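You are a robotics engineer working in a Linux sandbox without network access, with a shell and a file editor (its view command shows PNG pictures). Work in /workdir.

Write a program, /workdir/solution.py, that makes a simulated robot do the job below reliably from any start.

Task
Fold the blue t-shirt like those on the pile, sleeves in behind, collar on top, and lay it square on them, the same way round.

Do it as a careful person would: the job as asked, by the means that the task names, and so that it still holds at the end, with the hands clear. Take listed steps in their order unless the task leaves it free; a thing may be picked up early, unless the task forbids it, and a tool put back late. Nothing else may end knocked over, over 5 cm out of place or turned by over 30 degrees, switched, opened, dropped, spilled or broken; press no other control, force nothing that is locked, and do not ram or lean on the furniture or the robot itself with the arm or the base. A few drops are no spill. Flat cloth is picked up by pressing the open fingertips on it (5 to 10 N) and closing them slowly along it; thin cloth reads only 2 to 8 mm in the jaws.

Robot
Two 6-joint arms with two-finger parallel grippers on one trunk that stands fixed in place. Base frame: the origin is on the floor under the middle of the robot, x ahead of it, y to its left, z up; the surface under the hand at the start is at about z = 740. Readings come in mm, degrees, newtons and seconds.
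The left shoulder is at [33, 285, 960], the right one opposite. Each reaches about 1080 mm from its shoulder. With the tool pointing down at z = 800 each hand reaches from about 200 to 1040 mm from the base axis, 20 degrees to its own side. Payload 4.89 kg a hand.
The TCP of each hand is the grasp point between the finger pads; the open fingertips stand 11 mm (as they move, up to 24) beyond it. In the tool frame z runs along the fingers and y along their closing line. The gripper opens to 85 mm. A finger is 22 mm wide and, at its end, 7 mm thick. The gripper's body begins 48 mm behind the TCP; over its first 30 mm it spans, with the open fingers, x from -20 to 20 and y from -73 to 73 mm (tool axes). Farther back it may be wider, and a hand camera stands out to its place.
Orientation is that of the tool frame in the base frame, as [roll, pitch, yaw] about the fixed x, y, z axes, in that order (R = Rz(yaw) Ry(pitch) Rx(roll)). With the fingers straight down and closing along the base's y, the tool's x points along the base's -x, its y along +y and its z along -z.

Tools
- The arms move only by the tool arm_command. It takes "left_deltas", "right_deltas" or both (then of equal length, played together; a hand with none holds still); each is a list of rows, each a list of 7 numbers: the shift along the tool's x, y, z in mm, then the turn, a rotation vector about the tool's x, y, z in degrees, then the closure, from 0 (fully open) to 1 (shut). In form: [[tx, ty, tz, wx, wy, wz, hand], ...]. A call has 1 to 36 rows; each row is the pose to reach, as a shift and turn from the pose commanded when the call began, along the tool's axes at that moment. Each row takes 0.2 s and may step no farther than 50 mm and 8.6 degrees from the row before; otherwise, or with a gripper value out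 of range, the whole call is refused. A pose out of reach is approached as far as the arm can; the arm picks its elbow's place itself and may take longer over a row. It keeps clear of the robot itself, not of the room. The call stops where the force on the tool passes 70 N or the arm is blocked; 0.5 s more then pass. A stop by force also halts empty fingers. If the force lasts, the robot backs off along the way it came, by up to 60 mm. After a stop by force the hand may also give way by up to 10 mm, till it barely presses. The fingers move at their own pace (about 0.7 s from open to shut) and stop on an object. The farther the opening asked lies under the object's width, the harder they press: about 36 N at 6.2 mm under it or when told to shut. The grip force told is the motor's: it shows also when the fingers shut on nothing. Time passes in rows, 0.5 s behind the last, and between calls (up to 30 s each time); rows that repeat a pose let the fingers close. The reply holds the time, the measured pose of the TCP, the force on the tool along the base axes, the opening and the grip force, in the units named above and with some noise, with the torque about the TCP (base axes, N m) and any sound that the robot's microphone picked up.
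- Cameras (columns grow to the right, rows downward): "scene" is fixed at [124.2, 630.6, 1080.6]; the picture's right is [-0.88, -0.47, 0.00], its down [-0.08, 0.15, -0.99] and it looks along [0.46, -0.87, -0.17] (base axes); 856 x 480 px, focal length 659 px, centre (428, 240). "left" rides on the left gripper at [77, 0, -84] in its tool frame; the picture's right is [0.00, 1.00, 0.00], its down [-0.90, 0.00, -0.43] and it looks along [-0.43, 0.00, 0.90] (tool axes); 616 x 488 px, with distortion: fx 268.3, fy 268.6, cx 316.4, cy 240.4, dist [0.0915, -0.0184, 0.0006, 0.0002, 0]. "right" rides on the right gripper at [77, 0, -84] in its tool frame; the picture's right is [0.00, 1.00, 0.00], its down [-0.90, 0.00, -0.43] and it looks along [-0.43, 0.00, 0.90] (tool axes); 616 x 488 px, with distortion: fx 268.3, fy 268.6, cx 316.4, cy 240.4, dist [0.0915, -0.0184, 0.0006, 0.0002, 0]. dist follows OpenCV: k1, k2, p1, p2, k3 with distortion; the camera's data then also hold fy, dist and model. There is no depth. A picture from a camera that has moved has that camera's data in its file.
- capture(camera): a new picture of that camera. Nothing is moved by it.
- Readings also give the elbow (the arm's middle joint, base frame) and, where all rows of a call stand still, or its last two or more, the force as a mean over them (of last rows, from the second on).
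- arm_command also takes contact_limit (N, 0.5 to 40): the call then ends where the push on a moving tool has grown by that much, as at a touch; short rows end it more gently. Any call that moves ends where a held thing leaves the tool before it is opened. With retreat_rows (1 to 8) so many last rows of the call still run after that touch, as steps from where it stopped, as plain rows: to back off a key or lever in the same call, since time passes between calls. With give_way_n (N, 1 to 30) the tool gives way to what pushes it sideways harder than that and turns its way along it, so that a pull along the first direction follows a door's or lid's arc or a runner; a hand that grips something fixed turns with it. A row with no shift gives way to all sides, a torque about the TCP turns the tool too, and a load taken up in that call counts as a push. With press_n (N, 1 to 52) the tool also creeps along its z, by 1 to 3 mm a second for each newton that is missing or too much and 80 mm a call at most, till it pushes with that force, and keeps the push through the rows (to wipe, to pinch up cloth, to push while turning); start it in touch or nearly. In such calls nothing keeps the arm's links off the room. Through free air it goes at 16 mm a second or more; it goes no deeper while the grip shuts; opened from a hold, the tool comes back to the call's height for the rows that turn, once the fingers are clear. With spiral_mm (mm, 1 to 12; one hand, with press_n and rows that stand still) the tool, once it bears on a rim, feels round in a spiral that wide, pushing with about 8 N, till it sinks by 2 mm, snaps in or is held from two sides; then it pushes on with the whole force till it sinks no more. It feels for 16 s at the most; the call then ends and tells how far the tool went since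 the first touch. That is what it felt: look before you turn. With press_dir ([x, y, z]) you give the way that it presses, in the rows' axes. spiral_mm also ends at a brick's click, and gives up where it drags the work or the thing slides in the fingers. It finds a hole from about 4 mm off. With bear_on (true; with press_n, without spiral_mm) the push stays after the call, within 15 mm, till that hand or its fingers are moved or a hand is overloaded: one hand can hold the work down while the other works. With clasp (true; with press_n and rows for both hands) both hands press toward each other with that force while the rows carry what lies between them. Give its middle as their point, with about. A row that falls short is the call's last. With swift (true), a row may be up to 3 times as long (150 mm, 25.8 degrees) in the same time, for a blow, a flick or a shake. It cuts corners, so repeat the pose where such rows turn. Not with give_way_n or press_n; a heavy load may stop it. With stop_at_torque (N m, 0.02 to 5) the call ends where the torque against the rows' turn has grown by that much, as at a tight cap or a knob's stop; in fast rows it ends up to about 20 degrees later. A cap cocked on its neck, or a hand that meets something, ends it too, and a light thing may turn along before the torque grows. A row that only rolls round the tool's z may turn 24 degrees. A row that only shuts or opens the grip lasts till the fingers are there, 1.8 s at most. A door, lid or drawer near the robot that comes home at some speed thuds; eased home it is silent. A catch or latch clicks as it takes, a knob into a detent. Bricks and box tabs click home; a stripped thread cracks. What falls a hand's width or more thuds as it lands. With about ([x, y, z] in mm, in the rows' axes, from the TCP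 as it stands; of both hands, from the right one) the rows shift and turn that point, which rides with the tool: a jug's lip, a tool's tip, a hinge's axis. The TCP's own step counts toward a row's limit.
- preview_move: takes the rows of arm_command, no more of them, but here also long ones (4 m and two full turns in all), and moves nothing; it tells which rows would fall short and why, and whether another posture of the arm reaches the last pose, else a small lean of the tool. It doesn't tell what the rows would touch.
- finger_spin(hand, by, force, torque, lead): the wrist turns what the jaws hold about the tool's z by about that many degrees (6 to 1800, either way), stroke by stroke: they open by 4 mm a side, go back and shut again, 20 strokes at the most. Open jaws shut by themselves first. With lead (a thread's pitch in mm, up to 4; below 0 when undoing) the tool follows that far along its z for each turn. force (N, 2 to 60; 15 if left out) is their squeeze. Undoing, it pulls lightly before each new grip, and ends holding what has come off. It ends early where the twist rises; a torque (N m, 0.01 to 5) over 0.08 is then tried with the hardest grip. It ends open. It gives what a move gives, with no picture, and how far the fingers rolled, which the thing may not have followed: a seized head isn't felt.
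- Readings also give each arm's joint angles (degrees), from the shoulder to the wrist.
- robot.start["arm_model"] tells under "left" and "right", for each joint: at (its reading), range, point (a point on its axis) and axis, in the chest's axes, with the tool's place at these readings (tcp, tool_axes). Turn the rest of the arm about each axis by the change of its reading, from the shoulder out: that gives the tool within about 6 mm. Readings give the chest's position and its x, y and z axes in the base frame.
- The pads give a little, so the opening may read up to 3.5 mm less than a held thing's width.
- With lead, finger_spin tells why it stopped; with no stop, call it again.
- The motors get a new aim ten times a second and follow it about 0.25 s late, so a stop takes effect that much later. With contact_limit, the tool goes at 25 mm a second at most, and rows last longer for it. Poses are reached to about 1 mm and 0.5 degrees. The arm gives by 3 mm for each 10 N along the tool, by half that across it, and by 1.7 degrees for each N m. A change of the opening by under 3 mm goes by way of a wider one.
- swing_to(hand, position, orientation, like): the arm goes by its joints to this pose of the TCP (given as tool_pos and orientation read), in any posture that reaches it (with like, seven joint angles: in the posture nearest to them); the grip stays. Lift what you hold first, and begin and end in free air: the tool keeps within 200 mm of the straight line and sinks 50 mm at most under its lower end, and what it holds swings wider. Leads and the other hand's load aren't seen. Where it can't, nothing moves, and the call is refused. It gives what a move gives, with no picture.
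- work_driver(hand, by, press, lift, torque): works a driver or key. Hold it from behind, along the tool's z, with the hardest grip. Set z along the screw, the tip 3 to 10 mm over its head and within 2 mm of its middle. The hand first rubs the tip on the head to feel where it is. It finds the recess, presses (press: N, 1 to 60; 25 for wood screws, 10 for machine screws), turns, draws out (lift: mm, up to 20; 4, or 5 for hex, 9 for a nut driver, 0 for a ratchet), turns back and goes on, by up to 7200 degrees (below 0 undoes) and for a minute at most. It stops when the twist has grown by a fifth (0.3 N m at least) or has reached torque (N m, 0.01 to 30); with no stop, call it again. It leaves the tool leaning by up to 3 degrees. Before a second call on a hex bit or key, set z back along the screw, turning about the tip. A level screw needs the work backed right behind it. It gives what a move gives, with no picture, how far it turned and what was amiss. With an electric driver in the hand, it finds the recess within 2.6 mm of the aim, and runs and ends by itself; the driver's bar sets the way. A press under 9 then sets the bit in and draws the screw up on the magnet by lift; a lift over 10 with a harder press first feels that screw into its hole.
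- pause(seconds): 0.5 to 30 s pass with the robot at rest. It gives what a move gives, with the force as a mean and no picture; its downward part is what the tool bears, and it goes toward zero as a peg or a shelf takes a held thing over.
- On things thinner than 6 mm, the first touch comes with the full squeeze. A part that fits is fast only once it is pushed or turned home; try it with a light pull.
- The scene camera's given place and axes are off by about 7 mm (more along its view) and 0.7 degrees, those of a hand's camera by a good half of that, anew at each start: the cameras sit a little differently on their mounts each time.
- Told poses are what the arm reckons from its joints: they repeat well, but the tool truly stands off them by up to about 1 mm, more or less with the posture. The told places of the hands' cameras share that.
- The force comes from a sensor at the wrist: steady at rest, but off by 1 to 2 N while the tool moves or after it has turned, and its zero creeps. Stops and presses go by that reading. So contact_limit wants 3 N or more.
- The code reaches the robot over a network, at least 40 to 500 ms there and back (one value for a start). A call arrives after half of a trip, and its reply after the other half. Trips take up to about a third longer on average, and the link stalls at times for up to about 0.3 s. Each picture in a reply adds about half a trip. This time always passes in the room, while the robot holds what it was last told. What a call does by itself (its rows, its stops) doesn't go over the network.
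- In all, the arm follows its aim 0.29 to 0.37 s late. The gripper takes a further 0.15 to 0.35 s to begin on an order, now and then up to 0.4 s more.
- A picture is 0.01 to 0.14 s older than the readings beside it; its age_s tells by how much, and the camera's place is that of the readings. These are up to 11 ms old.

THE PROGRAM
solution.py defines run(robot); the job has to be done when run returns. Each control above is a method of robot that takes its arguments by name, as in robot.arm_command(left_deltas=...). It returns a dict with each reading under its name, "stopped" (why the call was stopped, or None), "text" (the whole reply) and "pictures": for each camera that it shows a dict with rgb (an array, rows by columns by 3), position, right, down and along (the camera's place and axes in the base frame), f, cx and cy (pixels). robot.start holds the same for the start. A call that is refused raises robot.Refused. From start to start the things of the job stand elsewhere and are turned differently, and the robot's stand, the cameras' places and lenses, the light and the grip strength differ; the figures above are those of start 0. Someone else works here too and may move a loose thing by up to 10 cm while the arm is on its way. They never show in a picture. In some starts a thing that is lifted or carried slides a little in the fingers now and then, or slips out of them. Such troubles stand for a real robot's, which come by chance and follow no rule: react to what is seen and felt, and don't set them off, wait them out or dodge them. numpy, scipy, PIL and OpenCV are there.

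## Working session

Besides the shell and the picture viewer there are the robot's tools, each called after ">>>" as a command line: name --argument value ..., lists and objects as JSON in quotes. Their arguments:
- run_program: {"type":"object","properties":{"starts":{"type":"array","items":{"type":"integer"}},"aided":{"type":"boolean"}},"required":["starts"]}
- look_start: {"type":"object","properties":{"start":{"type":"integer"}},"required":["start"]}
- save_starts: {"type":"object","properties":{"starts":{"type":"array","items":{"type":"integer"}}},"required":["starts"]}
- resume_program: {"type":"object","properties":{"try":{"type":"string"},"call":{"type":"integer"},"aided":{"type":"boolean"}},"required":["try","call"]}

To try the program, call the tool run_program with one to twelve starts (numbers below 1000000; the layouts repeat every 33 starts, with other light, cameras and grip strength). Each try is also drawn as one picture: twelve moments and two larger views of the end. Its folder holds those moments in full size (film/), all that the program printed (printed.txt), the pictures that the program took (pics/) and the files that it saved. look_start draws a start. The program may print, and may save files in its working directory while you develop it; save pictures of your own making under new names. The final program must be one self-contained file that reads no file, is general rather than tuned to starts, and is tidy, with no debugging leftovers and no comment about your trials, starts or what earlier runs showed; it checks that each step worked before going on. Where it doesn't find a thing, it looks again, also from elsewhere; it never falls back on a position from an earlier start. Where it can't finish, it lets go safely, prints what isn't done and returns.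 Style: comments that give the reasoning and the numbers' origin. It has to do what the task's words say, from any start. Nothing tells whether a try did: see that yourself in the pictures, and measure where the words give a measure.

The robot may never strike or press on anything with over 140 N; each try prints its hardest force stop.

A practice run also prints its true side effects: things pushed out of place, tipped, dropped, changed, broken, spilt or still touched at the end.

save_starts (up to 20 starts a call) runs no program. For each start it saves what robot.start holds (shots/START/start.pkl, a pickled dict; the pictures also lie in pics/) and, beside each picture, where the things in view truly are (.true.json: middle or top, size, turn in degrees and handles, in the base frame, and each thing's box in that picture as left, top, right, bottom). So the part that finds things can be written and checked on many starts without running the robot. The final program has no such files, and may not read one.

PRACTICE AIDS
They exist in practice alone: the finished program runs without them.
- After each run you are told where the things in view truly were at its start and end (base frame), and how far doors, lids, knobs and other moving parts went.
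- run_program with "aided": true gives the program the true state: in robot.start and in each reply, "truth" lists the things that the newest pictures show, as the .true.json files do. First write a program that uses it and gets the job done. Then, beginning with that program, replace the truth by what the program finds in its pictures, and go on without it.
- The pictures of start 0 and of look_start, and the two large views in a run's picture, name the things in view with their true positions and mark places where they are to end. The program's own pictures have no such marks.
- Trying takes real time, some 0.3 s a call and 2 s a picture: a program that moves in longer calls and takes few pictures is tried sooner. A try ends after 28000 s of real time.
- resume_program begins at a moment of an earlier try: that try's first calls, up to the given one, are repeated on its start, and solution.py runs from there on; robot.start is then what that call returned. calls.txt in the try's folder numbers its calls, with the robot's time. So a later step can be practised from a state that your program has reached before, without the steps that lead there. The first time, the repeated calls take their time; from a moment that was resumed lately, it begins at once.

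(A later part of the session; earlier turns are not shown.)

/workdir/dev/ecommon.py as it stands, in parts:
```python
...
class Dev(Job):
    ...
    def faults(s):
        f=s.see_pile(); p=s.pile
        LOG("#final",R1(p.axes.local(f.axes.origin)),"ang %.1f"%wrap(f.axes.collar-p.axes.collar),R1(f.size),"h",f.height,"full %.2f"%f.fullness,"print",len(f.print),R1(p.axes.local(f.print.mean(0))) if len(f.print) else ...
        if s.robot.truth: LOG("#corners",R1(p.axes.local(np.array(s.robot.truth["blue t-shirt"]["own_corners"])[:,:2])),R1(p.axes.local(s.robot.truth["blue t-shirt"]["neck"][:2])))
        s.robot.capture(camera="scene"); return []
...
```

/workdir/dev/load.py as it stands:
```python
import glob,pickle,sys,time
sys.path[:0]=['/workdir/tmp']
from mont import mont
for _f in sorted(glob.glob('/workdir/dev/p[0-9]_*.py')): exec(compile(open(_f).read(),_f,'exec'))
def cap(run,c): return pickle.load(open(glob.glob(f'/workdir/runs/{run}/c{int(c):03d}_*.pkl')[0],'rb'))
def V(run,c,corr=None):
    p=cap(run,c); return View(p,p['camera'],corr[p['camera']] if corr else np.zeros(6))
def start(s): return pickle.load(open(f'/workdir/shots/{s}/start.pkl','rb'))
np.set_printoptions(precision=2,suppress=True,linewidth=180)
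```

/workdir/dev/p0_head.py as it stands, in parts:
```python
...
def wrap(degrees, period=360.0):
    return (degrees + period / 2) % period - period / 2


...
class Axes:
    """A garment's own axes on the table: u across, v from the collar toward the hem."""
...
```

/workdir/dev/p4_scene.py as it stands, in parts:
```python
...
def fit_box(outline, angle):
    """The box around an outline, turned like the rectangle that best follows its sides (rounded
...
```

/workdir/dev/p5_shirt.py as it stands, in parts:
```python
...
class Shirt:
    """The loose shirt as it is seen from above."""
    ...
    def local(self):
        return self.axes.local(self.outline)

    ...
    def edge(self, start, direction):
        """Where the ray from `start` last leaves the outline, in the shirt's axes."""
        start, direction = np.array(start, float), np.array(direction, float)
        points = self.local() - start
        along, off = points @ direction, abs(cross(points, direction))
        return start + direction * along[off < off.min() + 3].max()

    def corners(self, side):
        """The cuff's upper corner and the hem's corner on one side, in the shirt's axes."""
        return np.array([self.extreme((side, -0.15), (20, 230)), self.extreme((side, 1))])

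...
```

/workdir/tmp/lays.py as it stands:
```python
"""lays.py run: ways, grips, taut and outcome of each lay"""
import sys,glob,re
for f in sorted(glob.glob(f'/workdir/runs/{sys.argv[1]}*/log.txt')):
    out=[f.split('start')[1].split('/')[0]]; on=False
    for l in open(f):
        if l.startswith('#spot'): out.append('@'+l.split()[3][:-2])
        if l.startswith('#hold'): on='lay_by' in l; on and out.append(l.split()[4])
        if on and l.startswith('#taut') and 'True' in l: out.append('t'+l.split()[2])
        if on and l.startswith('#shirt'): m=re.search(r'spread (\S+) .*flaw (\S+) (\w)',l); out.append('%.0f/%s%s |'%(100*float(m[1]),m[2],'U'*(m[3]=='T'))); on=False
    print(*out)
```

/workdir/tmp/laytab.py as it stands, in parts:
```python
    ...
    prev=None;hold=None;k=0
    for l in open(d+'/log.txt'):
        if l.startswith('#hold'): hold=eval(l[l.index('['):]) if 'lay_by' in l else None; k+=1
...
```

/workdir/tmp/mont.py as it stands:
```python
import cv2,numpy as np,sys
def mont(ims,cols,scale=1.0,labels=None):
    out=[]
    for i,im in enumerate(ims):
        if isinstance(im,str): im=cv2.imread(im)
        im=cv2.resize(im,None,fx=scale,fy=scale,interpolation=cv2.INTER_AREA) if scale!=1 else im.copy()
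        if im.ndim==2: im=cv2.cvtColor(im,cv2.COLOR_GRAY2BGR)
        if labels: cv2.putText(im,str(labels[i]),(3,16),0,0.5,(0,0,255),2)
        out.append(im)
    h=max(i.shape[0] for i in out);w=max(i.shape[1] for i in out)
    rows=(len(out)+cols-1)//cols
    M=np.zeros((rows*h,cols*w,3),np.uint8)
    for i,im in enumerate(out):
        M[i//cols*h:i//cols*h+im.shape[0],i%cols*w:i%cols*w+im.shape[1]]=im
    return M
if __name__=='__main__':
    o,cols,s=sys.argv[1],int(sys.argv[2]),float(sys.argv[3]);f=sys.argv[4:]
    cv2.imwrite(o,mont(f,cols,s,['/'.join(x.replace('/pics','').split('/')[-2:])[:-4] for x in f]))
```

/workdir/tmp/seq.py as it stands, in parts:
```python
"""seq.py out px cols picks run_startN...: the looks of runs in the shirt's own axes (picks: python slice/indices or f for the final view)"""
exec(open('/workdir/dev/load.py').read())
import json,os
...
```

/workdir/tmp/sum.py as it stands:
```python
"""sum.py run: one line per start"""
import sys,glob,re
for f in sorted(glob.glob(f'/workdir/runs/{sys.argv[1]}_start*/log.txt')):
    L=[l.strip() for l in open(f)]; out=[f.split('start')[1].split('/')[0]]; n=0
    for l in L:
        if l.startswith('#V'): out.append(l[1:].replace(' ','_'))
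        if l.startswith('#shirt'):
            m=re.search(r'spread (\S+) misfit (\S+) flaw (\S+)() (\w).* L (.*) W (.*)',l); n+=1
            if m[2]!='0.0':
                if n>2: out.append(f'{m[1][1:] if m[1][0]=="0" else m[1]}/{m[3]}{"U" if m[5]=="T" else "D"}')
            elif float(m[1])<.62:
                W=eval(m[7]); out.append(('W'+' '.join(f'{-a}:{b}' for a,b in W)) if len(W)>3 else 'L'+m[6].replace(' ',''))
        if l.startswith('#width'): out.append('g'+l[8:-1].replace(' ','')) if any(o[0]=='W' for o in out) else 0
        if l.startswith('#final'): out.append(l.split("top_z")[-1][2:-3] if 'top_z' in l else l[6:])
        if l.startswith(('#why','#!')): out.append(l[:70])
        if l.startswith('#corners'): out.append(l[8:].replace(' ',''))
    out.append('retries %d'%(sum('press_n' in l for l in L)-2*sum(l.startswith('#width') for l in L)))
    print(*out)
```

>>> run_program --starts '[264,276,277,280,281,283,284,285,286,289,291,294]' --aided true

```text
start 264: the program ran to its end; ended at 238 s after 122 calls; force stops 0; side effects: none; picture: runs/028_start264/film.png
truly, at the start (base frame, mm): blue t-shirt middle [524.0, -29.0, 766.0], its own corners (two of the hem, then the upper outer ends) [[538.0, -41.0, 741.0], [527.0, 25.0, 741.0], [520.0, 66.0, 745.0], [559.0, -121.0, 741.0]], the middle of its top edge [565.0, 79.0, 741.0], 24% lying open; folded blue t-shirt middle [499.0, 308.0, 792.0], turned -93.0 degrees; folded blue t-shirt middle [503.0, 299.0, 771.0], turned -92.0 degrees; folded blue t-shirt middle [508.0, 303.0, 750.0], turned -95.0 degrees
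truly, at the end (base frame, mm): blue t-shirt middle [495.0, 303.0, 816.0], its own corners (two of the hem, then the upper outer ends) [[576.0, 325.0, 840.0], [607.0, 287.0, 816.0], [479.0, 318.0, 811.0], [489.0, 274.0, 811.0]], the middle of its top edge [551.0, 288.0, 833.0], 27% lying open; folded blue t-shirt middle [499.0, 308.0, 792.0], turned -93.0 degrees; folded blue t-shirt middle [503.0, 299.0, 771.0], turned -92.0 degrees; folded blue t-shirt middle [508.0, 303.0, 750.0], turned -95.0 degrees

start 276: the program ran to its end; ended at 242 s after 124 calls; force stops 0; side effects: none; picture: runs/028_start276/film.png
truly, at the start (base frame, mm): blue t-shirt middle [484.0, -65.0, 766.0], its own corners (two of the hem, then the upper outer ends) [[503.0, -63.0, 741.0], [449.0, -25.0, 741.0], [414.0, -1.0, 745.0], [574.0, -105.0, 741.0]], the middle of its top edge [437.0, 40.0, 741.0], 24% lying open; folded blue t-shirt middle [454.0, 257.0, 792.0], turned -90.0 degrees; folded blue t-shirt middle [460.0, 251.0, 771.0], turned -89.0 degrees; folded blue t-shirt middle [463.0, 255.0, 750.0], turned -92.0 degrees
truly, at the end (base frame, mm): blue t-shirt middle [458.0, 256.0, 817.0], its own corners (two of the hem, then the upper outer ends) [[551.0, 304.0, 824.0], [557.0, 224.0, 833.0], [460.0, 282.0, 814.0], [454.0, 219.0, 808.0]], the middle of its top edge [543.0, 247.0, 828.0], 26% lying open; folded blue t-shirt middle [454.0, 257.0, 792.0], turned -90.0 degrees; folded blue t-shirt middle [460.0, 251.0, 771.0], turned -89.0 degrees; folded blue t-shirt middle [463.0, 255.0, 750.0], turned -92.0 degrees

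start 277: the program ran to its end; ended at 307 s after 159 calls; force stops 0; side effects: none; picture: runs/028_start277/film.png
truly, at the start (base frame, mm): blue t-shirt middle [385.0, -196.0, 766.0], its own corners (two of the hem, then the upper outer ends) [[402.0, -204.0, 741.0], [376.0, -143.0, 741.0], [359.0, -105.0, 745.0], [441.0, -277.0, 741.0]], the middle of its top edge [399.0, -82.0, 741.0], 24% lying open; touch-up case middle [635.0, -595.0, 755.0], turned -90.0 degrees; folded blue t-shirt middle [393.0, 146.0, 792.0], turned -89.0 degrees; shoe brush middle [525.0, -745.0, 757.0], turned 2.0 degrees; folded blue t-shirt middle [399.0, 141.0, 771.0], turned -88.0 degrees; folded blue t-shirt middle [403.0, 145.0, 750.0], turned -90.0 degrees; cream jar middle [635.0, -752.0, 758.0], turned -90.0 degrees; sole rubber middle [495.0, -820.0, 756.0], turned -94.0 degrees; wax crayon middle [559.0, -827.0, 766.0], turned -90.0 degrees; wax crayon middle [607.0, -827.0, 766.0], turned -90.0 degrees
truly, at the end (base frame, mm): blue t-shirt middle [376.0, 160.0, 820.0], its own corners (two of the hem, then the upper outer ends) [[480.0, 197.0, 809.0], [398.0, 137.0, 805.0], [405.0, 191.0, 822.0], [389.0, 117.0, 824.0]], the middle of its top edge [487.0, 154.0, 807.0], 25% lying open; touch-up case middle [635.0, -595.0, 755.0], turned -90.0 degrees; folded blue t-shirt middle [393.0, 146.0, 792.0], turned -89.0 degrees; shoe brush middle [525.0, -745.0, 757.0], turned 2.0 degrees; folded blue t-shirt middle [399.0, 141.0, 771.0], turned -88.0 degrees; folded blue t-shirt middle [403.0, 145.0, 750.0], turned -90.0 degrees; cream jar middle [635.0, -752.0, 758.0], turned -90.0 degrees; wax crayon middle [607.0, -827.0, 766.0], turned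 -90.0 degrees; wax crayon middle [655.0, -827.0, 766.0], turned -90.0 degrees

start 280: the program ran to its end; ended at 322 s after 152 calls; force stops 0; side effects: none; picture: runs/028_start280/film.png
truly, at the start (base frame, mm): blue t-shirt middle [494.0, -42.0, 766.0], its own corners (two of the hem, then the upper outer ends) [[512.0, -47.0, 741.0], [475.0, 8.0, 741.0], [450.0, 43.0, 745.0], [565.0, -111.0, 741.0]], the middle of its top edge [486.0, 73.0, 741.0], 24% lying open; folded blue t-shirt middle [570.0, 276.0, 792.0], turned -96.0 degrees; folded blue t-shirt middle [572.0, 265.0, 771.0], turned -95.0 degrees; folded blue t-shirt middle [578.0, 268.0, 750.0], turned -98.0 degrees; touch-up case middle [735.0, -445.0, 755.0], turned -90.0 degrees
truly, at the end (base frame, mm): blue t-shirt middle [583.0, 274.0, 815.0], its own corners (two of the hem, then the upper outer ends) [[685.0, 302.0, 827.0], [685.0, 232.0, 819.0], [593.0, 303.0, 818.0], [576.0, 229.0, 819.0]], the middle of its top edge [676.0, 260.0, 824.0], 26% lying open; folded blue t-shirt middle [570.0, 276.0, 792.0], turned -96.0 degrees; folded blue t-shirt middle [572.0, 265.0, 771.0], turned -95.0 degrees; folded blue t-shirt middle [578.0, 268.0, 750.0], turned -98.0 degrees; touch-up case middle [735.0, -445.0, 755.0], turned -90.0 degrees

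start 281: the program ran to its end; ended at 333 s after 157 calls; force stops 0; side effects: none; picture: runs/028_start281/film.png
truly, at the start (base frame, mm): blue t-shirt middle [529.0, -119.0, 766.0], its own corners (two of the hem, then the upper outer ends) [[547.0, -124.0, 741.0], [510.0, -68.0, 741.0], [487.0, -34.0, 745.0], [599.0, -189.0, 741.0]], the middle of its top edge [523.0, -4.0, 741.0], 24% lying open; folded blue t-shirt middle [460.0, 124.0, 792.0], turned -94.0 degrees; folded blue t-shirt middle [463.0, 115.0, 771.0], turned -93.0 degrees; touch-up case middle [735.0, -595.0, 755.0], turned -90.0 degrees; shoe brush middle [625.0, -745.0, 757.0], turned 2.0 degrees; cream jar middle [735.0, -752.0, 758.0], turned -90.0 degrees; sole rubber middle [595.0, -820.0, 756.0], turned -94.0 degrees; wax crayon middle [659.0, -827.0, 766.0], turned -90.0 degrees
truly, at the end (base frame, mm): blue t-shirt middle [445.0, 123.0, 818.0], its own corners (two of the hem, then the upper outer ends) [[511.0, 138.0, 804.0], [489.0, 89.0, 808.0], [507.0, 142.0, 815.0], [482.0, 90.0, 814.0]], the middle of its top edge [574.0, 118.0, 804.0], 30% lying open; folded blue t-shirt middle [460.0, 124.0, 792.0], turned -94.0 degrees; folded blue t-shirt middle [463.0, 115.0, 771.0], turned -93.0 degrees; touch-up case middle [735.0, -595.0, 755.0], turned -90.0 degrees; folded blue t-shirt middle [469.0, 118.0, 750.0], turned -95.0 degrees; shoe brush middle [625.0, -745.0, 757.0], turned 2.0 degrees; cream jar middle [735.0, -752.0, 758.0], turned -90.0 degrees; sole rubber middle [595.0, -820.0, 756.0], turned -94.0 degrees; wax crayon middle [659.0, -827.0, 766.0], turned -90.0 degrees

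start 283: the program ran to its end; ended at 335 s after 155 calls; force stops 0; side effects: none; picture: runs/028_start283/film.png
truly, at the start (base frame, mm): blue t-shirt middle [486.0, -29.0, 766.0], its own corners (two of the hem, then the upper outer ends) [[505.0, -32.0, 741.0], [460.0, 17.0, 741.0], [431.0, 48.0, 745.0], [566.0, -87.0, 741.0]], the middle of its top edge [462.0, 83.0, 741.0], 24% lying open; folded blue t-shirt middle [497.0, 243.0, 792.0], turned -100.0 degrees; folded blue t-shirt middle [499.0, 229.0, 771.0], turned -99.0 degrees; folded blue t-shirt middle [505.0, 235.0, 750.0], turned -101.0 degrees; touch-up case middle [685.0, -495.0, 755.0], turned -90.0 degrees; shoe brush middle [575.0, -645.0, 757.0], turned 2.0 degrees
truly, at the end (base frame, mm): blue t-shirt middle [505.0, 234.0, 816.0], its own corners (two of the hem, then the upper outer ends) [[608.0, 266.0, 824.0], [610.0, 193.0, 822.0], [513.0, 269.0, 822.0], [521.0, 214.0, 809.0]], the middle of its top edge [590.0, 228.0, 841.0], 25% lying open; folded blue t-shirt middle [497.0, 243.0, 792.0], turned -100.0 degrees; folded blue t-shirt middle [499.0, 229.0, 771.0], turned -99.0 degrees; folded blue t-shirt middle [505.0, 235.0, 750.0], turned -101.0 degrees; touch-up case middle [685.0, -495.0, 755.0], turned -90.0 degrees; shoe brush middle [575.0, -645.0, 757.0], turned 2.0 degrees

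start 284: the program ran to its end; ended at 260 s after 124 calls; force stops 0; side effects: none; picture: runs/028_start284/film.png
truly, at the start (base frame, mm): blue t-shirt middle [429.0, -45.0, 766.0], its own corners (two of the hem, then the upper outer ends) [[444.0, -56.0, 741.0], [427.0, 8.0, 741.0], [415.0, 49.0, 745.0], [472.0, -134.0, 741.0]], the middle of its top edge [459.0, 65.0, 741.0], 24% lying open; folded blue t-shirt middle [534.0, 283.0, 792.0], turned -87.0 degrees; folded blue t-shirt middle [540.0, 280.0, 771.0], turned -85.0 degrees; folded blue t-shirt middle [546.0, 285.0, 750.0], turned -88.0 degrees; touch-up case middle [685.0, -445.0, 755.0], turned -90.0 degrees
truly, at the end (base frame, mm): blue t-shirt middle [571.0, 291.0, 816.0], its own corners (two of the hem, then the upper outer ends) [[656.0, 337.0, 828.0], [665.0, 280.0, 819.0], [567.0, 314.0, 811.0], [592.0, 268.0, 807.0]], the middle of its top edge [610.0, 298.0, 838.0], 24% lying open; folded blue t-shirt middle [534.0, 283.0, 792.0], turned -87.0 degrees; folded blue t-shirt middle [540.0, 280.0, 771.0], turned -85.0 degrees; folded blue t-shirt middle [546.0, 285.0, 750.0], turned -88.0 degrees; touch-up case middle [685.0, -445.0, 755.0], turned -90.0 degrees

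start 285: the program ran to its end; ended at 341 s after 145 calls; force stops 0; side effects: none; picture: runs/028_start285/film.png
truly, at the start (base frame, mm): blue t-shirt middle [587.0, -160.0, 766.0], its own corners (two of the hem, then the upper outer ends) [[606.0, -163.0, 741.0], [561.0, -114.0, 741.0], [532.0, -83.0, 745.0], [667.0, -219.0, 741.0]], the middle of its top edge [563.0, -48.0, 741.0], 24% lying open; folded blue t-shirt middle [546.0, 131.0, 792.0], turned -93.0 degrees; folded blue t-shirt middle [550.0, 122.0, 771.0], turned -92.0 degrees; folded blue t-shirt middle [555.0, 126.0, 750.0], turned -95.0 degrees
truly, at the end (base frame, mm): blue t-shirt middle [522.0, 133.0, 819.0], its own corners (two of the hem, then the upper outer ends) [[599.0, 153.0, 806.0], [586.0, 99.0, 807.0], [578.0, 177.0, 826.0], [553.0, 90.0, 815.0]], the middle of its top edge [648.0, 123.0, 806.0], 28% lying open; folded blue t-shirt middle [546.0, 131.0, 792.0], turned -93.0 degrees; folded blue t-shirt middle [550.0, 122.0, 771.0], turned -92.0 degrees; folded blue t-shirt middle [555.0, 126.0, 750.0], turned -95.0 degrees

start 286: the program ran to its end; ended at 431 s after 178 calls; force stops 0; side effects: none; picture: runs/028_start286/film.png
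truly, at the start (base frame, mm): blue t-shirt middle [629.0, 281.0, 766.0], its own corners (two of the hem, then the upper outer ends) [[647.0, 285.0, 741.0], [590.0, 318.0, 741.0], [553.0, 339.0, 745.0], [722.0, 249.0, 741.0]], the middle of its top edge [572.0, 381.0, 741.0], 24% lying open; folded blue t-shirt middle [479.0, 528.0, 792.0], turned -56.0 degrees; folded blue t-shirt middle [491.0, 519.0, 771.0], turned -54.0 degrees
truly, at the end (base frame, mm): blue t-shirt middle [468.0, 520.0, 816.0], its own corners (two of the hem, then the upper outer ends) [[509.0, 616.0, 811.0], [573.0, 543.0, 830.0], [450.0, 556.0, 819.0], [504.0, 494.0, 807.0]], the middle of its top edge [543.0, 555.0, 851.0], 27% lying open; folded blue t-shirt middle [480.0, 528.0, 792.0], turned -56.0 degrees; folded blue t-shirt middle [491.0, 519.0, 771.0], turned -54.0 degrees; folded blue t-shirt middle [491.0, 528.0, 750.0], turned -57.0 degrees

start 289: the program ran to its end; ended at 350 s after 145 calls; force stops 0; side effects: none; picture: runs/028_start289/film.png
truly, at the start (base frame, mm): blue t-shirt middle [437.0, -137.0, 766.0], its own corners (two of the hem, then the upper outer ends) [[456.0, -141.0, 741.0], [415.0, -88.0, 741.0], [388.0, -56.0, 745.0], [513.0, -201.0, 741.0]], the middle of its top edge [421.0, -23.0, 741.0], 24% lying open; folded blue t-shirt middle [519.0, 173.0, 792.0], turned -92.0 degrees; folded blue t-shirt middle [523.0, 166.0, 771.0], turned -91.0 degrees; folded blue t-shirt middle [528.0, 170.0, 750.0], turned -93.0 degrees; touch-up case middle [685.0, -545.0, 755.0], turned -90.0 degrees
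truly, at the end (base frame, mm): blue t-shirt middle [502.0, 177.0, 818.0], its own corners (two of the hem, then the upper outer ends) [[589.0, 214.0, 813.0], [572.0, 148.0, 821.0], [550.0, 214.0, 828.0], [541.0, 146.0, 820.0]], the middle of its top edge [609.0, 176.0, 804.0], 27% lying open; folded blue t-shirt middle [519.0, 173.0, 792.0], turned -92.0 degrees; folded blue t-shirt middle [523.0, 166.0, 771.0], turned -91.0 degrees; folded blue t-shirt middle [528.0, 170.0, 750.0], turned -93.0 degrees; touch-up case middle [685.0, -545.0, 755.0], turned -90.0 degrees

start 291: the program ran to its end; ended at 396 s after 180 calls; force stops 0; side effects: none; picture: runs/028_start291/film.png
truly, at the start (base frame, mm): blue t-shirt middle [407.0, -183.0, 766.0], its own corners (two of the hem, then the upper outer ends) [[425.0, -188.0, 741.0], [389.0, -132.0, 741.0], [365.0, -97.0, 745.0], [476.0, -254.0, 741.0]], the middle of its top edge [402.0, -68.0, 741.0], 24% lying open; touch-up case middle [635.0, -595.0, 755.0], turned -90.0 degrees; folded blue t-shirt middle [374.0, 161.0, 792.0], turned -88.0 degrees; folded blue t-shirt middle [380.0, 157.0, 771.0], turned -87.0 degrees; folded blue t-shirt middle [384.0, 161.0, 750.0], turned -90.0 degrees; shoe brush middle [525.0, -745.0, 757.0], turned 2.0 degrees; cream jar middle [635.0, -752.0, 758.0], turned -90.0 degrees
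truly, at the end (base frame, mm): blue t-shirt middle [385.0, 160.0, 817.0], its own corners (two of the hem, then the upper outer ends) [[460.0, 182.0, 830.0], [488.0, 158.0, 831.0], [380.0, 211.0, 830.0], [378.0, 111.0, 811.0]], the middle of its top edge [446.0, 159.0, 849.0], 25% lying open; folded blue t-shirt middle [374.0, 161.0, 792.0], turned -88.0 degrees; touch-up case middle [635.0, -595.0, 755.0], turned -90.0 degrees; folded blue t-shirt middle [380.0, 157.0, 771.0], turned -87.0 degrees; folded blue t-shirt middle [384.0, 161.0, 750.0], turned -90.0 degrees; shoe brush middle [525.0, -745.0, 757.0], turned 2.0 degrees; cream jar middle [635.0, -752.0, 758.0], turned -90.0 degrees

start 294: the program ran to its end; ended at 335 s after 156 calls; force stops 0; side effects: none; picture: runs/028_start294/film.png
truly, at the start (base frame, mm): blue t-shirt middle [537.0, -164.0, 766.0], its own corners (two of the hem, then the upper outer ends) [[554.0, -173.0, 741.0], [528.0, -111.0, 741.0], [512.0, -72.0, 745.0], [592.0, -246.0, 741.0]], the middle of its top edge [553.0, -50.0, 741.0], 24% lying open; folded blue t-shirt middle [543.0, 168.0, 792.0], turned -89.0 degrees; folded blue t-shirt middle [549.0, 163.0, 771.0], turned -88.0 degrees; folded blue t-shirt middle [552.0, 167.0, 750.0], turned -91.0 degrees; touch-up case middle [735.0, -595.0, 755.0], turned -90.0 degrees
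truly, at the end (base frame, mm): blue t-shirt middle [523.0, 170.0, 816.0], its own corners (two of the hem, then the upper outer ends) [[595.0, 259.0, 803.0], [566.0, 79.0, 805.0], [575.0, 188.0, 817.0], [547.0, 160.0, 814.0]], the middle of its top edge [657.0, 170.0, 803.0], 33% lying open; folded blue t-shirt middle [543.0, 168.0, 792.0], turned -89.0 degrees; folded blue t-shirt middle [549.0, 163.0, 771.0], turned -88.0 degrees; folded blue t-shirt middle [552.0, 167.0, 750.0], turned -91.0 degrees; touch-up case middle [735.0, -595.0, 755.0], turned -90.0 degrees
```

```bash
cd /workdir/tmp; python sum.py 028; python lays.py 028; rm -f a.png; python seq.py a.png 260 6 -1,f $(cd ../runs; ls -d 028*)
```

```text
264 V_c_60_16 .983/23D W97:85 96:87 97:88 97:88 86:81 g3.6,3.6 L[213,213,212] g6.0,9.6  854 [[23,-78],[-13,-111],[11,19],[-32,6]][-15,-55] retries 0
276 V_c_60_10 .999/13D W94:91 98:92 96:92 94:87 77:70 g2.9,4.8 L[218,220,219] g6.8,4.8  850 [[47,-100],[-33,-105],[25,-9],[-38,-2]][-10,-91] retries 0
277 V_c_60_16 .912/43D .939/47U .993/17D W93:100 96:101 97:101 98:99 92:87 g6.0,2.4 L[220,227,231] g7.6,5.6  846 [[48,-91],[-9,-7],[45,-16],[-28,3]][5,-96] retries 0
280 V_c_72_9 .801/86D .908/40D .991/12D W91:91 94:90 92:87 92:83 85:83 g3.1,3.7 L[220,223,220] g12.2,8.5  841 [[36,-115],[-34,-122],[28,-23],[-47,-14]][-7,-110] retries 0
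281 V_f_44_9 .856/43D .988/14U 1.019/18D W95:95 97:94 95:90 94:79 86:65 g2.9,2.9 L[212,217,215] g7.5,7.2  842 [[18,-52],[-32,-33],[22,-48],[-31,-26]][2,-116] retries 0
283 V_c_72_14 .764/65D .853/72D 1.014/18D W85:89 89:89 93:88 95:86 97:77 g3.1,3.8 L[214,218,219] g6.6,8.4  850 [[41,-108],[-31,-122],[28,-14],[-25,-31]][0,-97] retries 0
284 V_c_60_10 .979/22D W92:90 92:96 91:96 92:93 90:93 g2.0,4.4 L[209,213,207] g8.5,8.8  859 [[47,-128],[-10,-133],[30,-37],[-17,-59]][12,-79] retries 1
285 V_f_44_9 .785/106D .913/31D 1.034/19D W95:93 95:93 92:92 80:94 65:89 g2.8,2.5 L[212,212,209] g8.1,7.6  841 [[25,-53],[-30,-43],[48,-31],[-40,-10]][-3,-104] retries 0
286 V_c_72_14 .871/41D .908/29D .668/156D .990/14D W96:93 96:94 95:97 99:94 97:86 g2.5,6.4 L[220,220,218] g10.1,7.6  857 [[56,-78],[-40,-89],[41,5],[-41,-4]][-13,-71] retries 0
289 V_f_44_9 .700/90D .968/42D 1.016/13D W97:91 94:90 92:88 84:82 78:74 g2.8,2.4 L[214,214,212] g7.6,7.6  839 [[44,-71],[-23,-55],[43,-32],[-26,-24]][6,-92] retries 0
291 V_c_72_9 .956/21D .943/32D .930/38D .996/15D W90:91 92:92 93:91 90:85 89:77 g4.9,6.6 L[215,216,216] g8.0,8.4  858 [[17,-89],[-8,-116],[49,-10],[-51,-4]][-6,-74] retries 0
294 V_f_44_9 .729/87D .932/43U .983/21D W96:100 99:101 98:102 98:98 95:87 g3.1,2.0 L[217,221,221] g8.2,8.2  841 [[91,-56],[-89,-23],[20,-34],[-7,-6]][1,-116] retries 0
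264 @280 r0,l0 98/23 |
276 @220 r0,l0 100/13 |
277 @240 r0,l0 91/43 | r0,l0 94/47U | r0,l0 99/17 |
280 @190 r0,l0 t342 80/86 | l0,r0 91/40 | r0,l24 99/12 |
281 @240 r0,l0 t328 86/43 | r0,l0 99/14U | r0,l0 102/18 |
283 @180 r0,l0 t296 76/65 | l0,r0 85/72 | r0,l36 101/18 |
284 @100 l0,r0 98/22 |
285 @270 r0,l0 t339 78/106 | r0,l0 91/31 | r0,l0 103/19 |
286 @110 l0,r0 t323 87/41 | l0,r-24 91/29 | l0,r0 67/156 | l0,r-36 99/14 |
289 @270 r0,l0 t261 70/90 | r0,l0 97/42 | r0,l0 102/13 |
291 @250 r0,l12 96/21 | r0,l0 94/32 | r0,l0 93/38 | r0,l0 100/15 |
294 @250 r0,l0 t256 73/87 | r0,l0 93/43U | r0,l12 98/21 |
```

View /workdir/tmp/a.png

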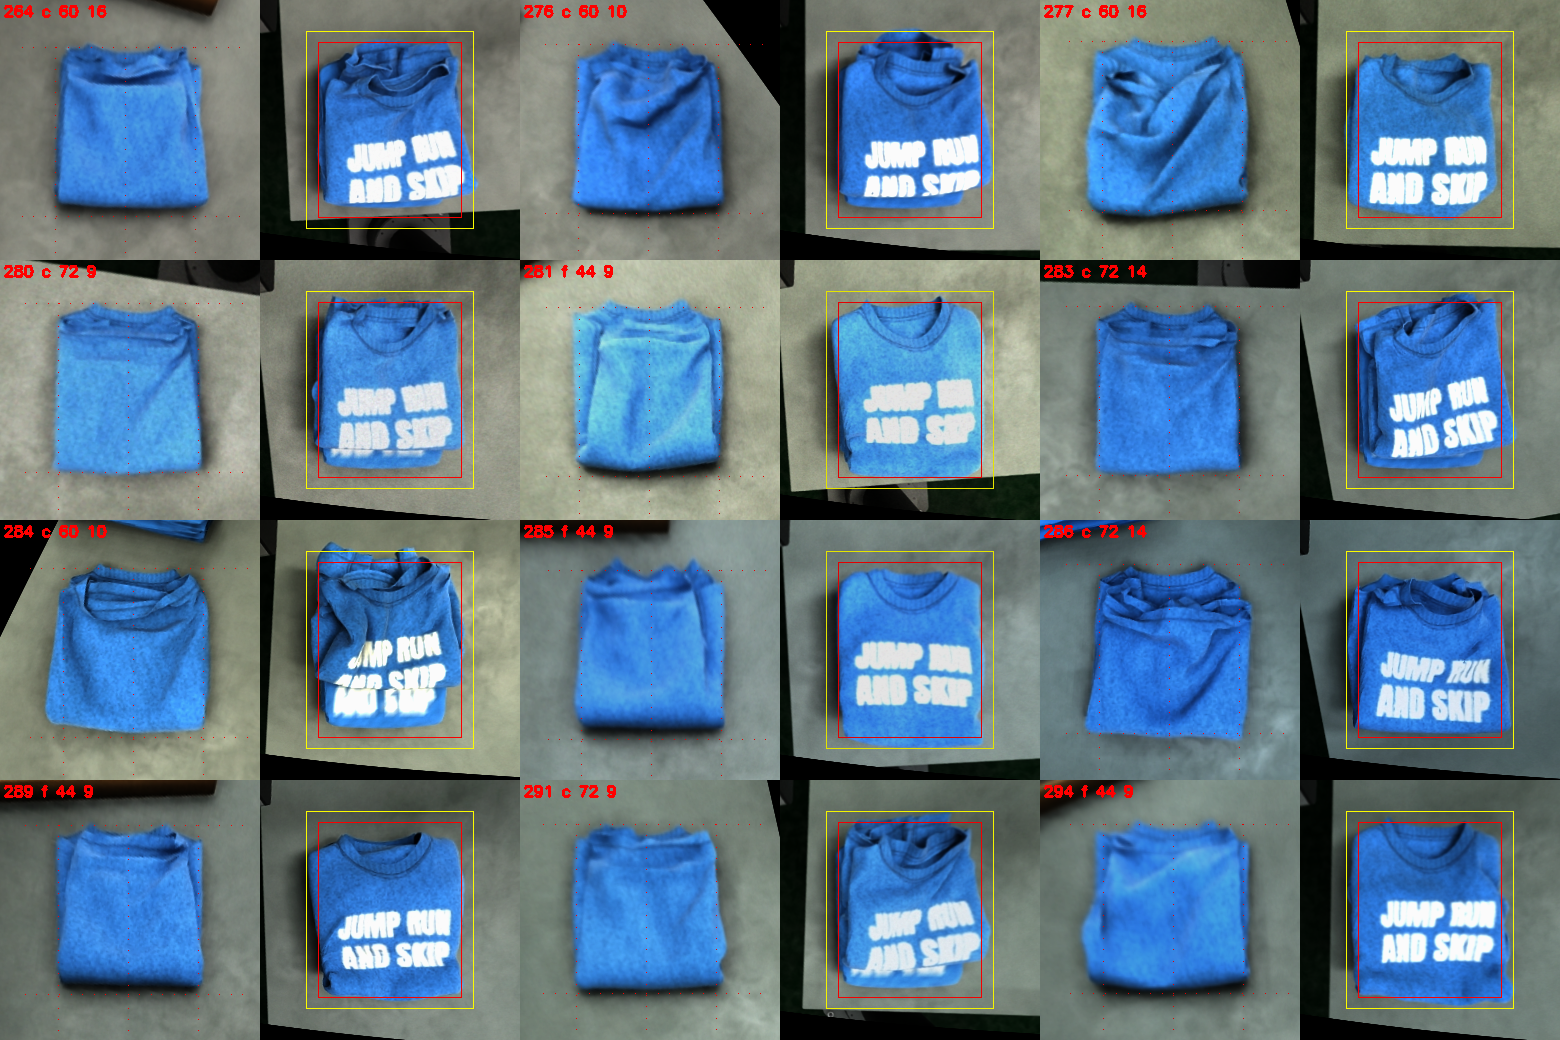

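```bash
cd /workdir/tmp; cat > fin2.py <<'E'
"""fin2.py run: truth box of the final shirt in the true pile axes"""
exec(open('/workdir/dev/load.py').read())
import re,json
for d in sorted(glob.glob(f'/workdir/runs/{sys.argv[1]}')):
    r=d.split('/')[-1]; L=open(d+'/log.txt').read()
    if '#final' not in L: continue
    n=int(sorted(glob.glob(d+'/c*t.pkl'))[-1].split('/')[-1][1:4]); T=cap(r,n)['truth']; t=[t for t in T if t['name']=='blue t-shirt'][0]
    p=max([t for f in glob.glob(f'/workdir/shots/{int(r[9:])%33}/pics/*.true.json') for t in json.load(open(f))['things'] if t['name'].startswith('folded')],key=lambda t:t['centre'][2]); A=Axes(p['centre'][:2],p['yaw']+90)
    I=lambda x:str(np.rint(x).astype(int).tolist()).replace(' ','')
    g=re.findall(r'g (\S+)',L[:L.rindex('#above')].split('\n')[-2])
    print(r[9:],'mid',I(A.local(t['centre'][:2])),'cor',I(A.local(np.array(t['corners'])[:,:2])),'neck',I(A.local(t['neck'][:2])),'hem',I(np.c_[A.local(np.array(t['own_corners'])[:2,:2]),np.array(t['own_corners'])[:2,2]]),int(t['top_z']),*g,re.search(r'#final (.*) full',L)[1].replace(', ',','),re.search(r'print (.*\])',L)[1].replace(', ',','))
E
python fin2.py '02[67]*'; for n in 281 285 289 294; do python fin2.py 028_start$n; done; rm -f a.png; python seq.py a.png 260 6 -2,f0,f1,f2,f3,s 028_start281 028_start285 028_start289 028_start294
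```

```text
198 mid [-3,19] cor [[93,105],[-100,112],[-95,-104],[96,-92]] neck [-6,-114] hem [[67,-53,804],[-67,-36,810]] 840 6.5 6.0 [-4,4] ang 1.9 [201,233] h 88 2015 [-5,25]
199 mid [-6,20] cor [[-85,103],[-108,-85],[96,-87],[93,117]] neck [-16,-109] hem [[30,-30,810],[-81,-42,804]] 839 6.7 3.7 [-12,11] ang -0.9 [214,229] h 94 2089 [-3,29]
201 mid [-3,18] cor [[-86,111],[-104,-99],[77,-108],[85,111]] neck [-6,-114] hem [[40,-37,805],[-21,-35,810]] 842 6.6 8.0 [-1,5] ang -0.5 [190,237] h 91 2073 [-4,27]
202 mid [-1,22] cor [[-92,115],[-107,-99],[87,-105],[82,114]] neck [-9,-113] hem [[56,-36,804],[-89,0,812]] 841 4.8 7.2 [-2,5] ang -1.6 [203,233] h 91 2048 [-9,27]
204 mid [-1,16] cor [[86,118],[-98,102],[-108,-94],[89,-110]] neck [-8,-119] hem [[82,-32,810],[-82,-38,809]] 839 6.7 6.4 [-4,6] ang -1.2 [203,236] h 94 2157 [-7,19]
205 mid [2,15] cor [[90,116],[-88,104],[-87,-110],[89,-104]] neck [-1,-115] hem [[57,-38,814],[-47,-62,804]] 839 7.3 7.3 [3,4] ang 0.8 [190,225] h 94 2002 [-3,26]
206 mid [-6,10] cor [[-88,109],[-105,-107],[81,-115],[84,105]] neck [-16,-118] hem [[24,-60,809],[-47,-55,812]] 834 6.9 6.0 [-3,2] ang -2.5 [193,222] h 88 1975 [-1,19]
207 mid [2,12] cor [[-90,109],[-83,-98],[104,-87],[84,108]] neck [-4,-98] hem [[70,-81,807],[-40,-57,813]] 842 4.0 6.8 [5,6] ang 0.2 [192,208] h 94 1808 [-3,33]
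212 mid [2,18] cor [[-88,108],[-100,-107],[91,-96],[95,108]] neck [-5,-117] hem [[69,-44,807],[-43,-35,814]] 842 7.2 6.8 [5,3] ang 2.3 [196,235] h 94 1616 [2,35]
216 mid [2,18] cor [[97,106],[-96,109],[-90,-98],[95,-92]] neck [-2,-108] hem [[83,-65,806],[-47,-58,817]] 839 7.6 7.3 [1,6] ang 2.1 [199,221] h 91 1822 [-3,31]
226 mid [-4,18] cor [[-92,110],[-102,-87],[91,-99],[83,110]] neck [-8,-108] hem [[39,-63,807],[-31,-36,815]] 840 7.1 6.5 [-2,2] ang -1.9 [191,230] h 94 1777 [-4,29]
236 mid [1,20] cor [[-85,107],[-82,-101],[90,-79],[92,105]] neck [6,-98] hem [[55,-71,807],[-84,-58,805]] 844 6.7 6.4 [2,6] ang 1.0 [186,211] h 94 1811 [-9,36]
242 mid [-2,14] cor [[84,109],[-94,105],[-99,-99],[87,-96]] neck [-22,-100] hem [[58,-66,808],[-48,-61,812]] 840 7.1 6.4 [0,6] ang -1.6 [184,215] h 94 1601 [2,33]
263 mid [1,11] cor [[-85,108],[-102,-101],[90,-88],[89,105]] neck [-5,-108] hem [[105,-60,770],[-44,-53,813]] 839 4.3 7.3 [6,1] ang -0.4 [194,220] h 94 1944 [-4,23]
281 mid [-2,15] cor [[82,102],[-84,100],[-96,-108],[99,-94]] neck [2,-114] hem [[18,-50,804],[-33,-31,808]] 842 6.7 6.7 [1,-1] ang 1.7 [188,228] h 91 1857 [-8,26]
285 mid [1,24] cor [[-79,118],[-89,-84],[91,-87],[86,109]] neck [-3,-102] hem [[25,-52,806],[-30,-42,807]] 841 7.6 7.3 [0,10] ang -0.9 [179,226] h 97 1957 [4,29]
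289 mid [3,17] cor [[-85,105],[-88,-94],[106,-78],[82,105]] neck [6,-90] hem [[43,-69,813],[-23,-54,821]] 839 7.2 6.8 [2,8] ang 1.5 [192,216] h 91 1763 [-2,35]
294 mid [2,20] cor [[-100,110],[-88,-96],[97,-102],[96,106]] neck [0,-114] hem [[90,-54,803],[-89,-21,805]] 841 7.1 7.1 [5,4] ang 1.2 [200,235] h 94 1880 [-1,24]
```

View /workdir/tmp/a.png

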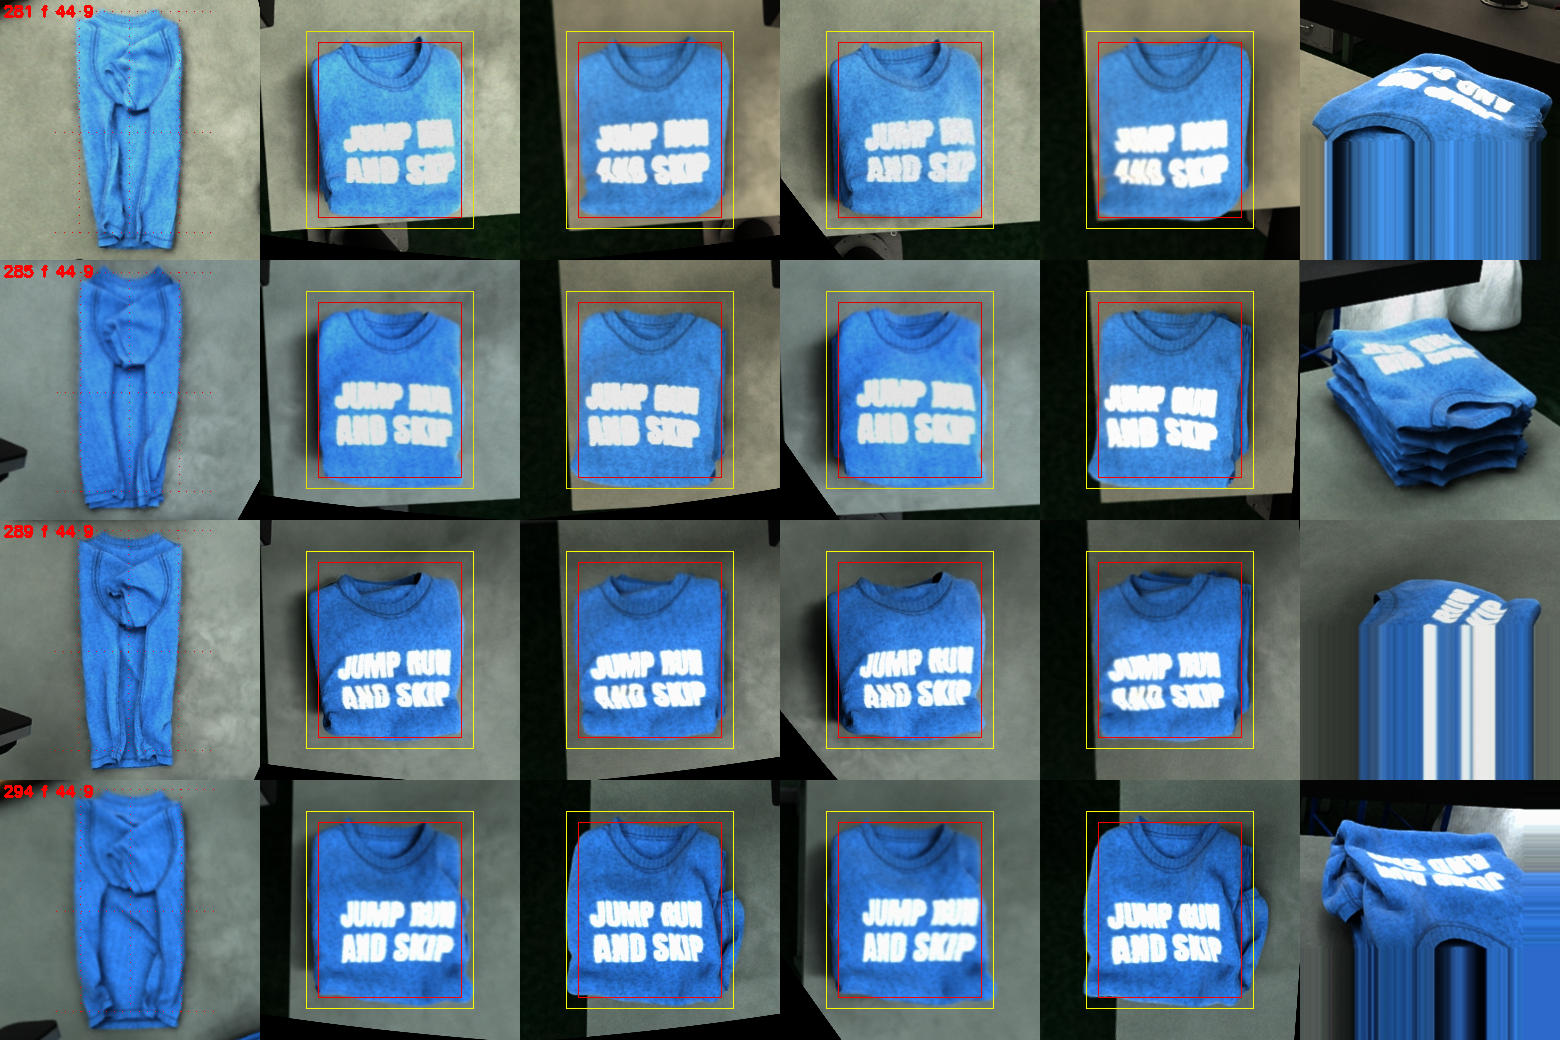

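```bash
cd /workdir/tmp; cat > t.py <<'E'
exec(open('/workdir/dev/load.py').read())
import re
I=lambda x:str(np.rint(x).astype(int).tolist()).replace(' ','')
for d in sorted(glob.glob('/workdir/runs/02[678]_start*')):
    r=d.split('/')[-1]; L=open(d+'/log.txt').read()
    if '#final' not in L: continue
    S=sorted(glob.glob(d+'/s[0-9]*.pk')); out=[r[9:]]; nk=[]; sh=[]
    for f in S[-4:]:
        s=pickle.load(open(f,'rb')); n=int(f[-6:-3]); A=Axes(s['origin'],s['collar']); t=[t for t in cap(r,n)['truth'] if t['name']=='blue t-shirt'][0]; sh.append(Shirt(s['outline'],False,A)); nk.append(A.local(t['neck'][:2])[0])
    B=fit_box(s['outline'],A.collar)[0]
    W=lambda k,v:[sh[k].edge((0,v),(q,0))[0]*q for q in(-1,1)]
    print(r[9:],'neck',I(nk),I(B.local(t['neck'][:2])[0]),'boxang %.0f'%wrap(B.collar-A.collar),'cuffs',I([abs(sh[0].corners(q)[0]) for q in(-1,1)]),'flat',I(W(0,230)),'fold1',I(W(1,230)),'fold2',I(W(2,60)),I(W(2,230)),I(W(2,400)))
E
python t.py
```

```text
198 neck [6,5,6,5] 8 boxang -1 cuffs [[243,111],[250,118]] flat [158,155] fold1 [156,95] fold2 [94,91] [90,95] [83,80]
199 neck [8,6,7,10] 8 boxang 3 cuffs [[240,98],[245,104]] flat [161,159] fold1 [162,93] fold2 [94,93] [98,93] [80,72]
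201 neck [-4,-5,-5,-4] 0 boxang -1 cuffs [[247,119],[245,105]] flat [159,158] fold1 [159,87] fold2 [94,94] [92,86] [86,74]
202 neck [-2,-2,-2,2] -3 boxang 1 cuffs [[242,125],[252,97]] flat [154,156] fold1 [153,99] fold2 [91,95] [88,99] [78,87]
204 neck [6,6,6,10] 1 boxang 2 cuffs [[238,111],[242,121]] flat [159,165] fold1 [157,100] fold2 [93,108] [98,99] [87,73]
205 neck [-1,2,3,4] 0 boxang 2 cuffs [[232,125],[242,105]] flat [161,164] fold1 [160,89] fold2 [92,95] [93,87] [81,58]
206 neck [3,2,2,4] 3 boxang -1 cuffs [[245,105],[248,114]] flat [161,160] fold1 [160,94] fold2 [90,91] [84,94] [79,82]
207 neck [3,3,-2,-3] 4 boxang -1 cuffs [[243,113],[251,109]] flat [157,159] fold1 [157,80] fold2 [97,82] [90,79] [75,72]
212 neck [0,1,1,4] 2 boxang 1 cuffs [[245,126],[245,106]] flat [147,160] fold1 [148,90] fold2 [94,95] [100,89] [87,60]
216 neck [4,4,5,5] 7 boxang -1 cuffs [[239,121],[249,103]] flat [157,164] fold1 [155,96] fold2 [94,94] [94,96] [77,86]
226 neck [0,-1,-2,-1] -2 boxang -0 cuffs [[248,118],[241,88]] flat [156,164] fold1 [155,96] fold2 [99,96] [95,95] [81,62]
236 neck [-3,-1,-1,1] -3 boxang 1 cuffs [[248,145],[228,98]] flat [159,162] fold1 [158,90] fold2 [89,93] [96,89] [72,77]
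242 neck [8,6,6,8] 9 boxang -0 cuffs [[240,112],[252,109]] flat [160,164] fold1 [158,90] fold2 [94,90] [95,91] [87,76]
263 neck [4,5,5,10] 5 boxang 3 cuffs [[250,111],[250,105]] flat [159,160] fold1 [158,88] fold2 [95,95] [92,87] [83,75]
264 neck [8,6,4,3] 11 boxang -1 cuffs [[244,114],[228,101]] flat [155,158] fold1 [155,88] fold2 [97,85] [98,87] [79,79]
276 neck [0,-1,-1,2] 3 boxang 1 cuffs [[245,121],[242,96]] flat [160,162] fold1 [159,92] fold2 [94,91] [97,91] [82,70]
277 neck [-4,-5,-5,-1] -7 boxang 1 cuffs [[251,119],[245,109]] flat [162,157] fold1 [160,101] fold2 [93,100] [98,101] [87,78]
280 neck [0,-2,-3,-1] 1 boxang 0 cuffs [[253,121],[243,99]] flat [159,161] fold1 [159,85] fold2 [91,91] [93,85] [84,83]
281 neck [1,0,-2,2] 1 boxang 1 cuffs [[248,110],[248,103]] flat [160,160] fold1 [159,86] fold2 [95,95] [95,85] [84,58]
283 neck [-2,-2,-3,1] -1 boxang 1 cuffs [[251,119],[247,98]] flat [161,161] fold1 [161,88] fold2 [85,89] [96,86] [96,74]
284 neck [-1,-3,-2,-4] 1 boxang -3 cuffs [[244,118],[229,114]] flat [158,159] fold1 [157,96] fold2 [92,90] [93,96] [85,91]
285 neck [-4,-2,-6,-7] -4 boxang -2 cuffs [[255,112],[252,97]] flat [163,163] fold1 [161,92] fold2 [95,93] [88,94] [61,86]
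286 neck [2,0,-1,1] 8 boxang -2 cuffs [[246,99],[250,116]] flat [158,159] fold1 [157,96] fold2 [96,93] [97,97] [100,81]
289 neck [-2,-1,-2,0] 2 boxang -0 cuffs [[247,113],[250,109]] flat [160,164] fold1 [159,86] fold2 [97,91] [89,85] [79,67]
291 neck [2,0,1,8] 7 boxang 1 cuffs [[241,127],[250,102]] flat [161,160] fold1 [161,89] fold2 [90,91] [95,89] [87,73]
294 neck [-2,-4,-6,-3] -5 boxang -1 cuffs [[247,119],[245,103]] flat [154,157] fold1 [154,101] fold2 [96,100] [98,101] [91,83]
```

```bash
cd /workdir/tmp; grep -A7 'hold fold_side' ../runs/028_start276/log.txt | head -8 | sed "s/'press_dir[^]]*]//" | cut -c1-200; rm -f a.png; python seq2.py 260 6 028_start286:1:6 028_start291:1:6 028_start277:1:5 028_start294:1:5; grep -c 'left the' ../runs/028*/log.txt | grep -v ':0'
```

```text
#hold fold_side 4.4 ways r12,l0 [('down', [[838, -76, 743, 41, 12, 10], [670, -345, 740, 53, 0, 0]]), ('laid', [[784, -20, 752, 8, 0, 0], [505, -152, 752, 20, 0, 0]])]
62 arm_c 18  t=126.3 w=373 |L p 833 -80 852 f 6.0 -1.3 4.4 g 43.9 |R p 671 -345 854 f -0.3 -0.3 -0.4 g 44.4
63 pause 0 {'seconds': 0.5} t=127.4 w=374 |L p 833 -80 852 f 6.1 -1.2 4.6 g 43.9 |R p 671 -345 854 f -0.9 -0.1 -1.1 g 44.4
64 arm_c 5  t=129.3 w=378 |L p 833 -80 766 f 6.8 -1.2 5.0 g 43.9 |R p 670 -345 764 f -0.6 0.2 0.6 g 44.4
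65 arm_c 6 {'press_n': 5.9, } t=131.2 w=388 |L p 833 -80 766 f 6.7 -1.2 4.7 g 43.9 |R p 654 -332 766 f 0.6 -1.2 4.0 g 2.9
66 arm_c 6 {'press_n': 11.6, } t=133.8 w=403 |L p 819 -64 768 f 7.7 -3.5 11.0 g 4.3 |R p 654 -331 766 f 0.0 -0.9 4.2 g 2.9
#width [4.3, 2.9]
67 arm_c 13  t=137.1 w=422 |L p 784 -19 773 f 6.1 -1.8 5.0 g 4.3 |R p 505 -151 774 f 0.8 -0.5 2.0 g 2.9
```

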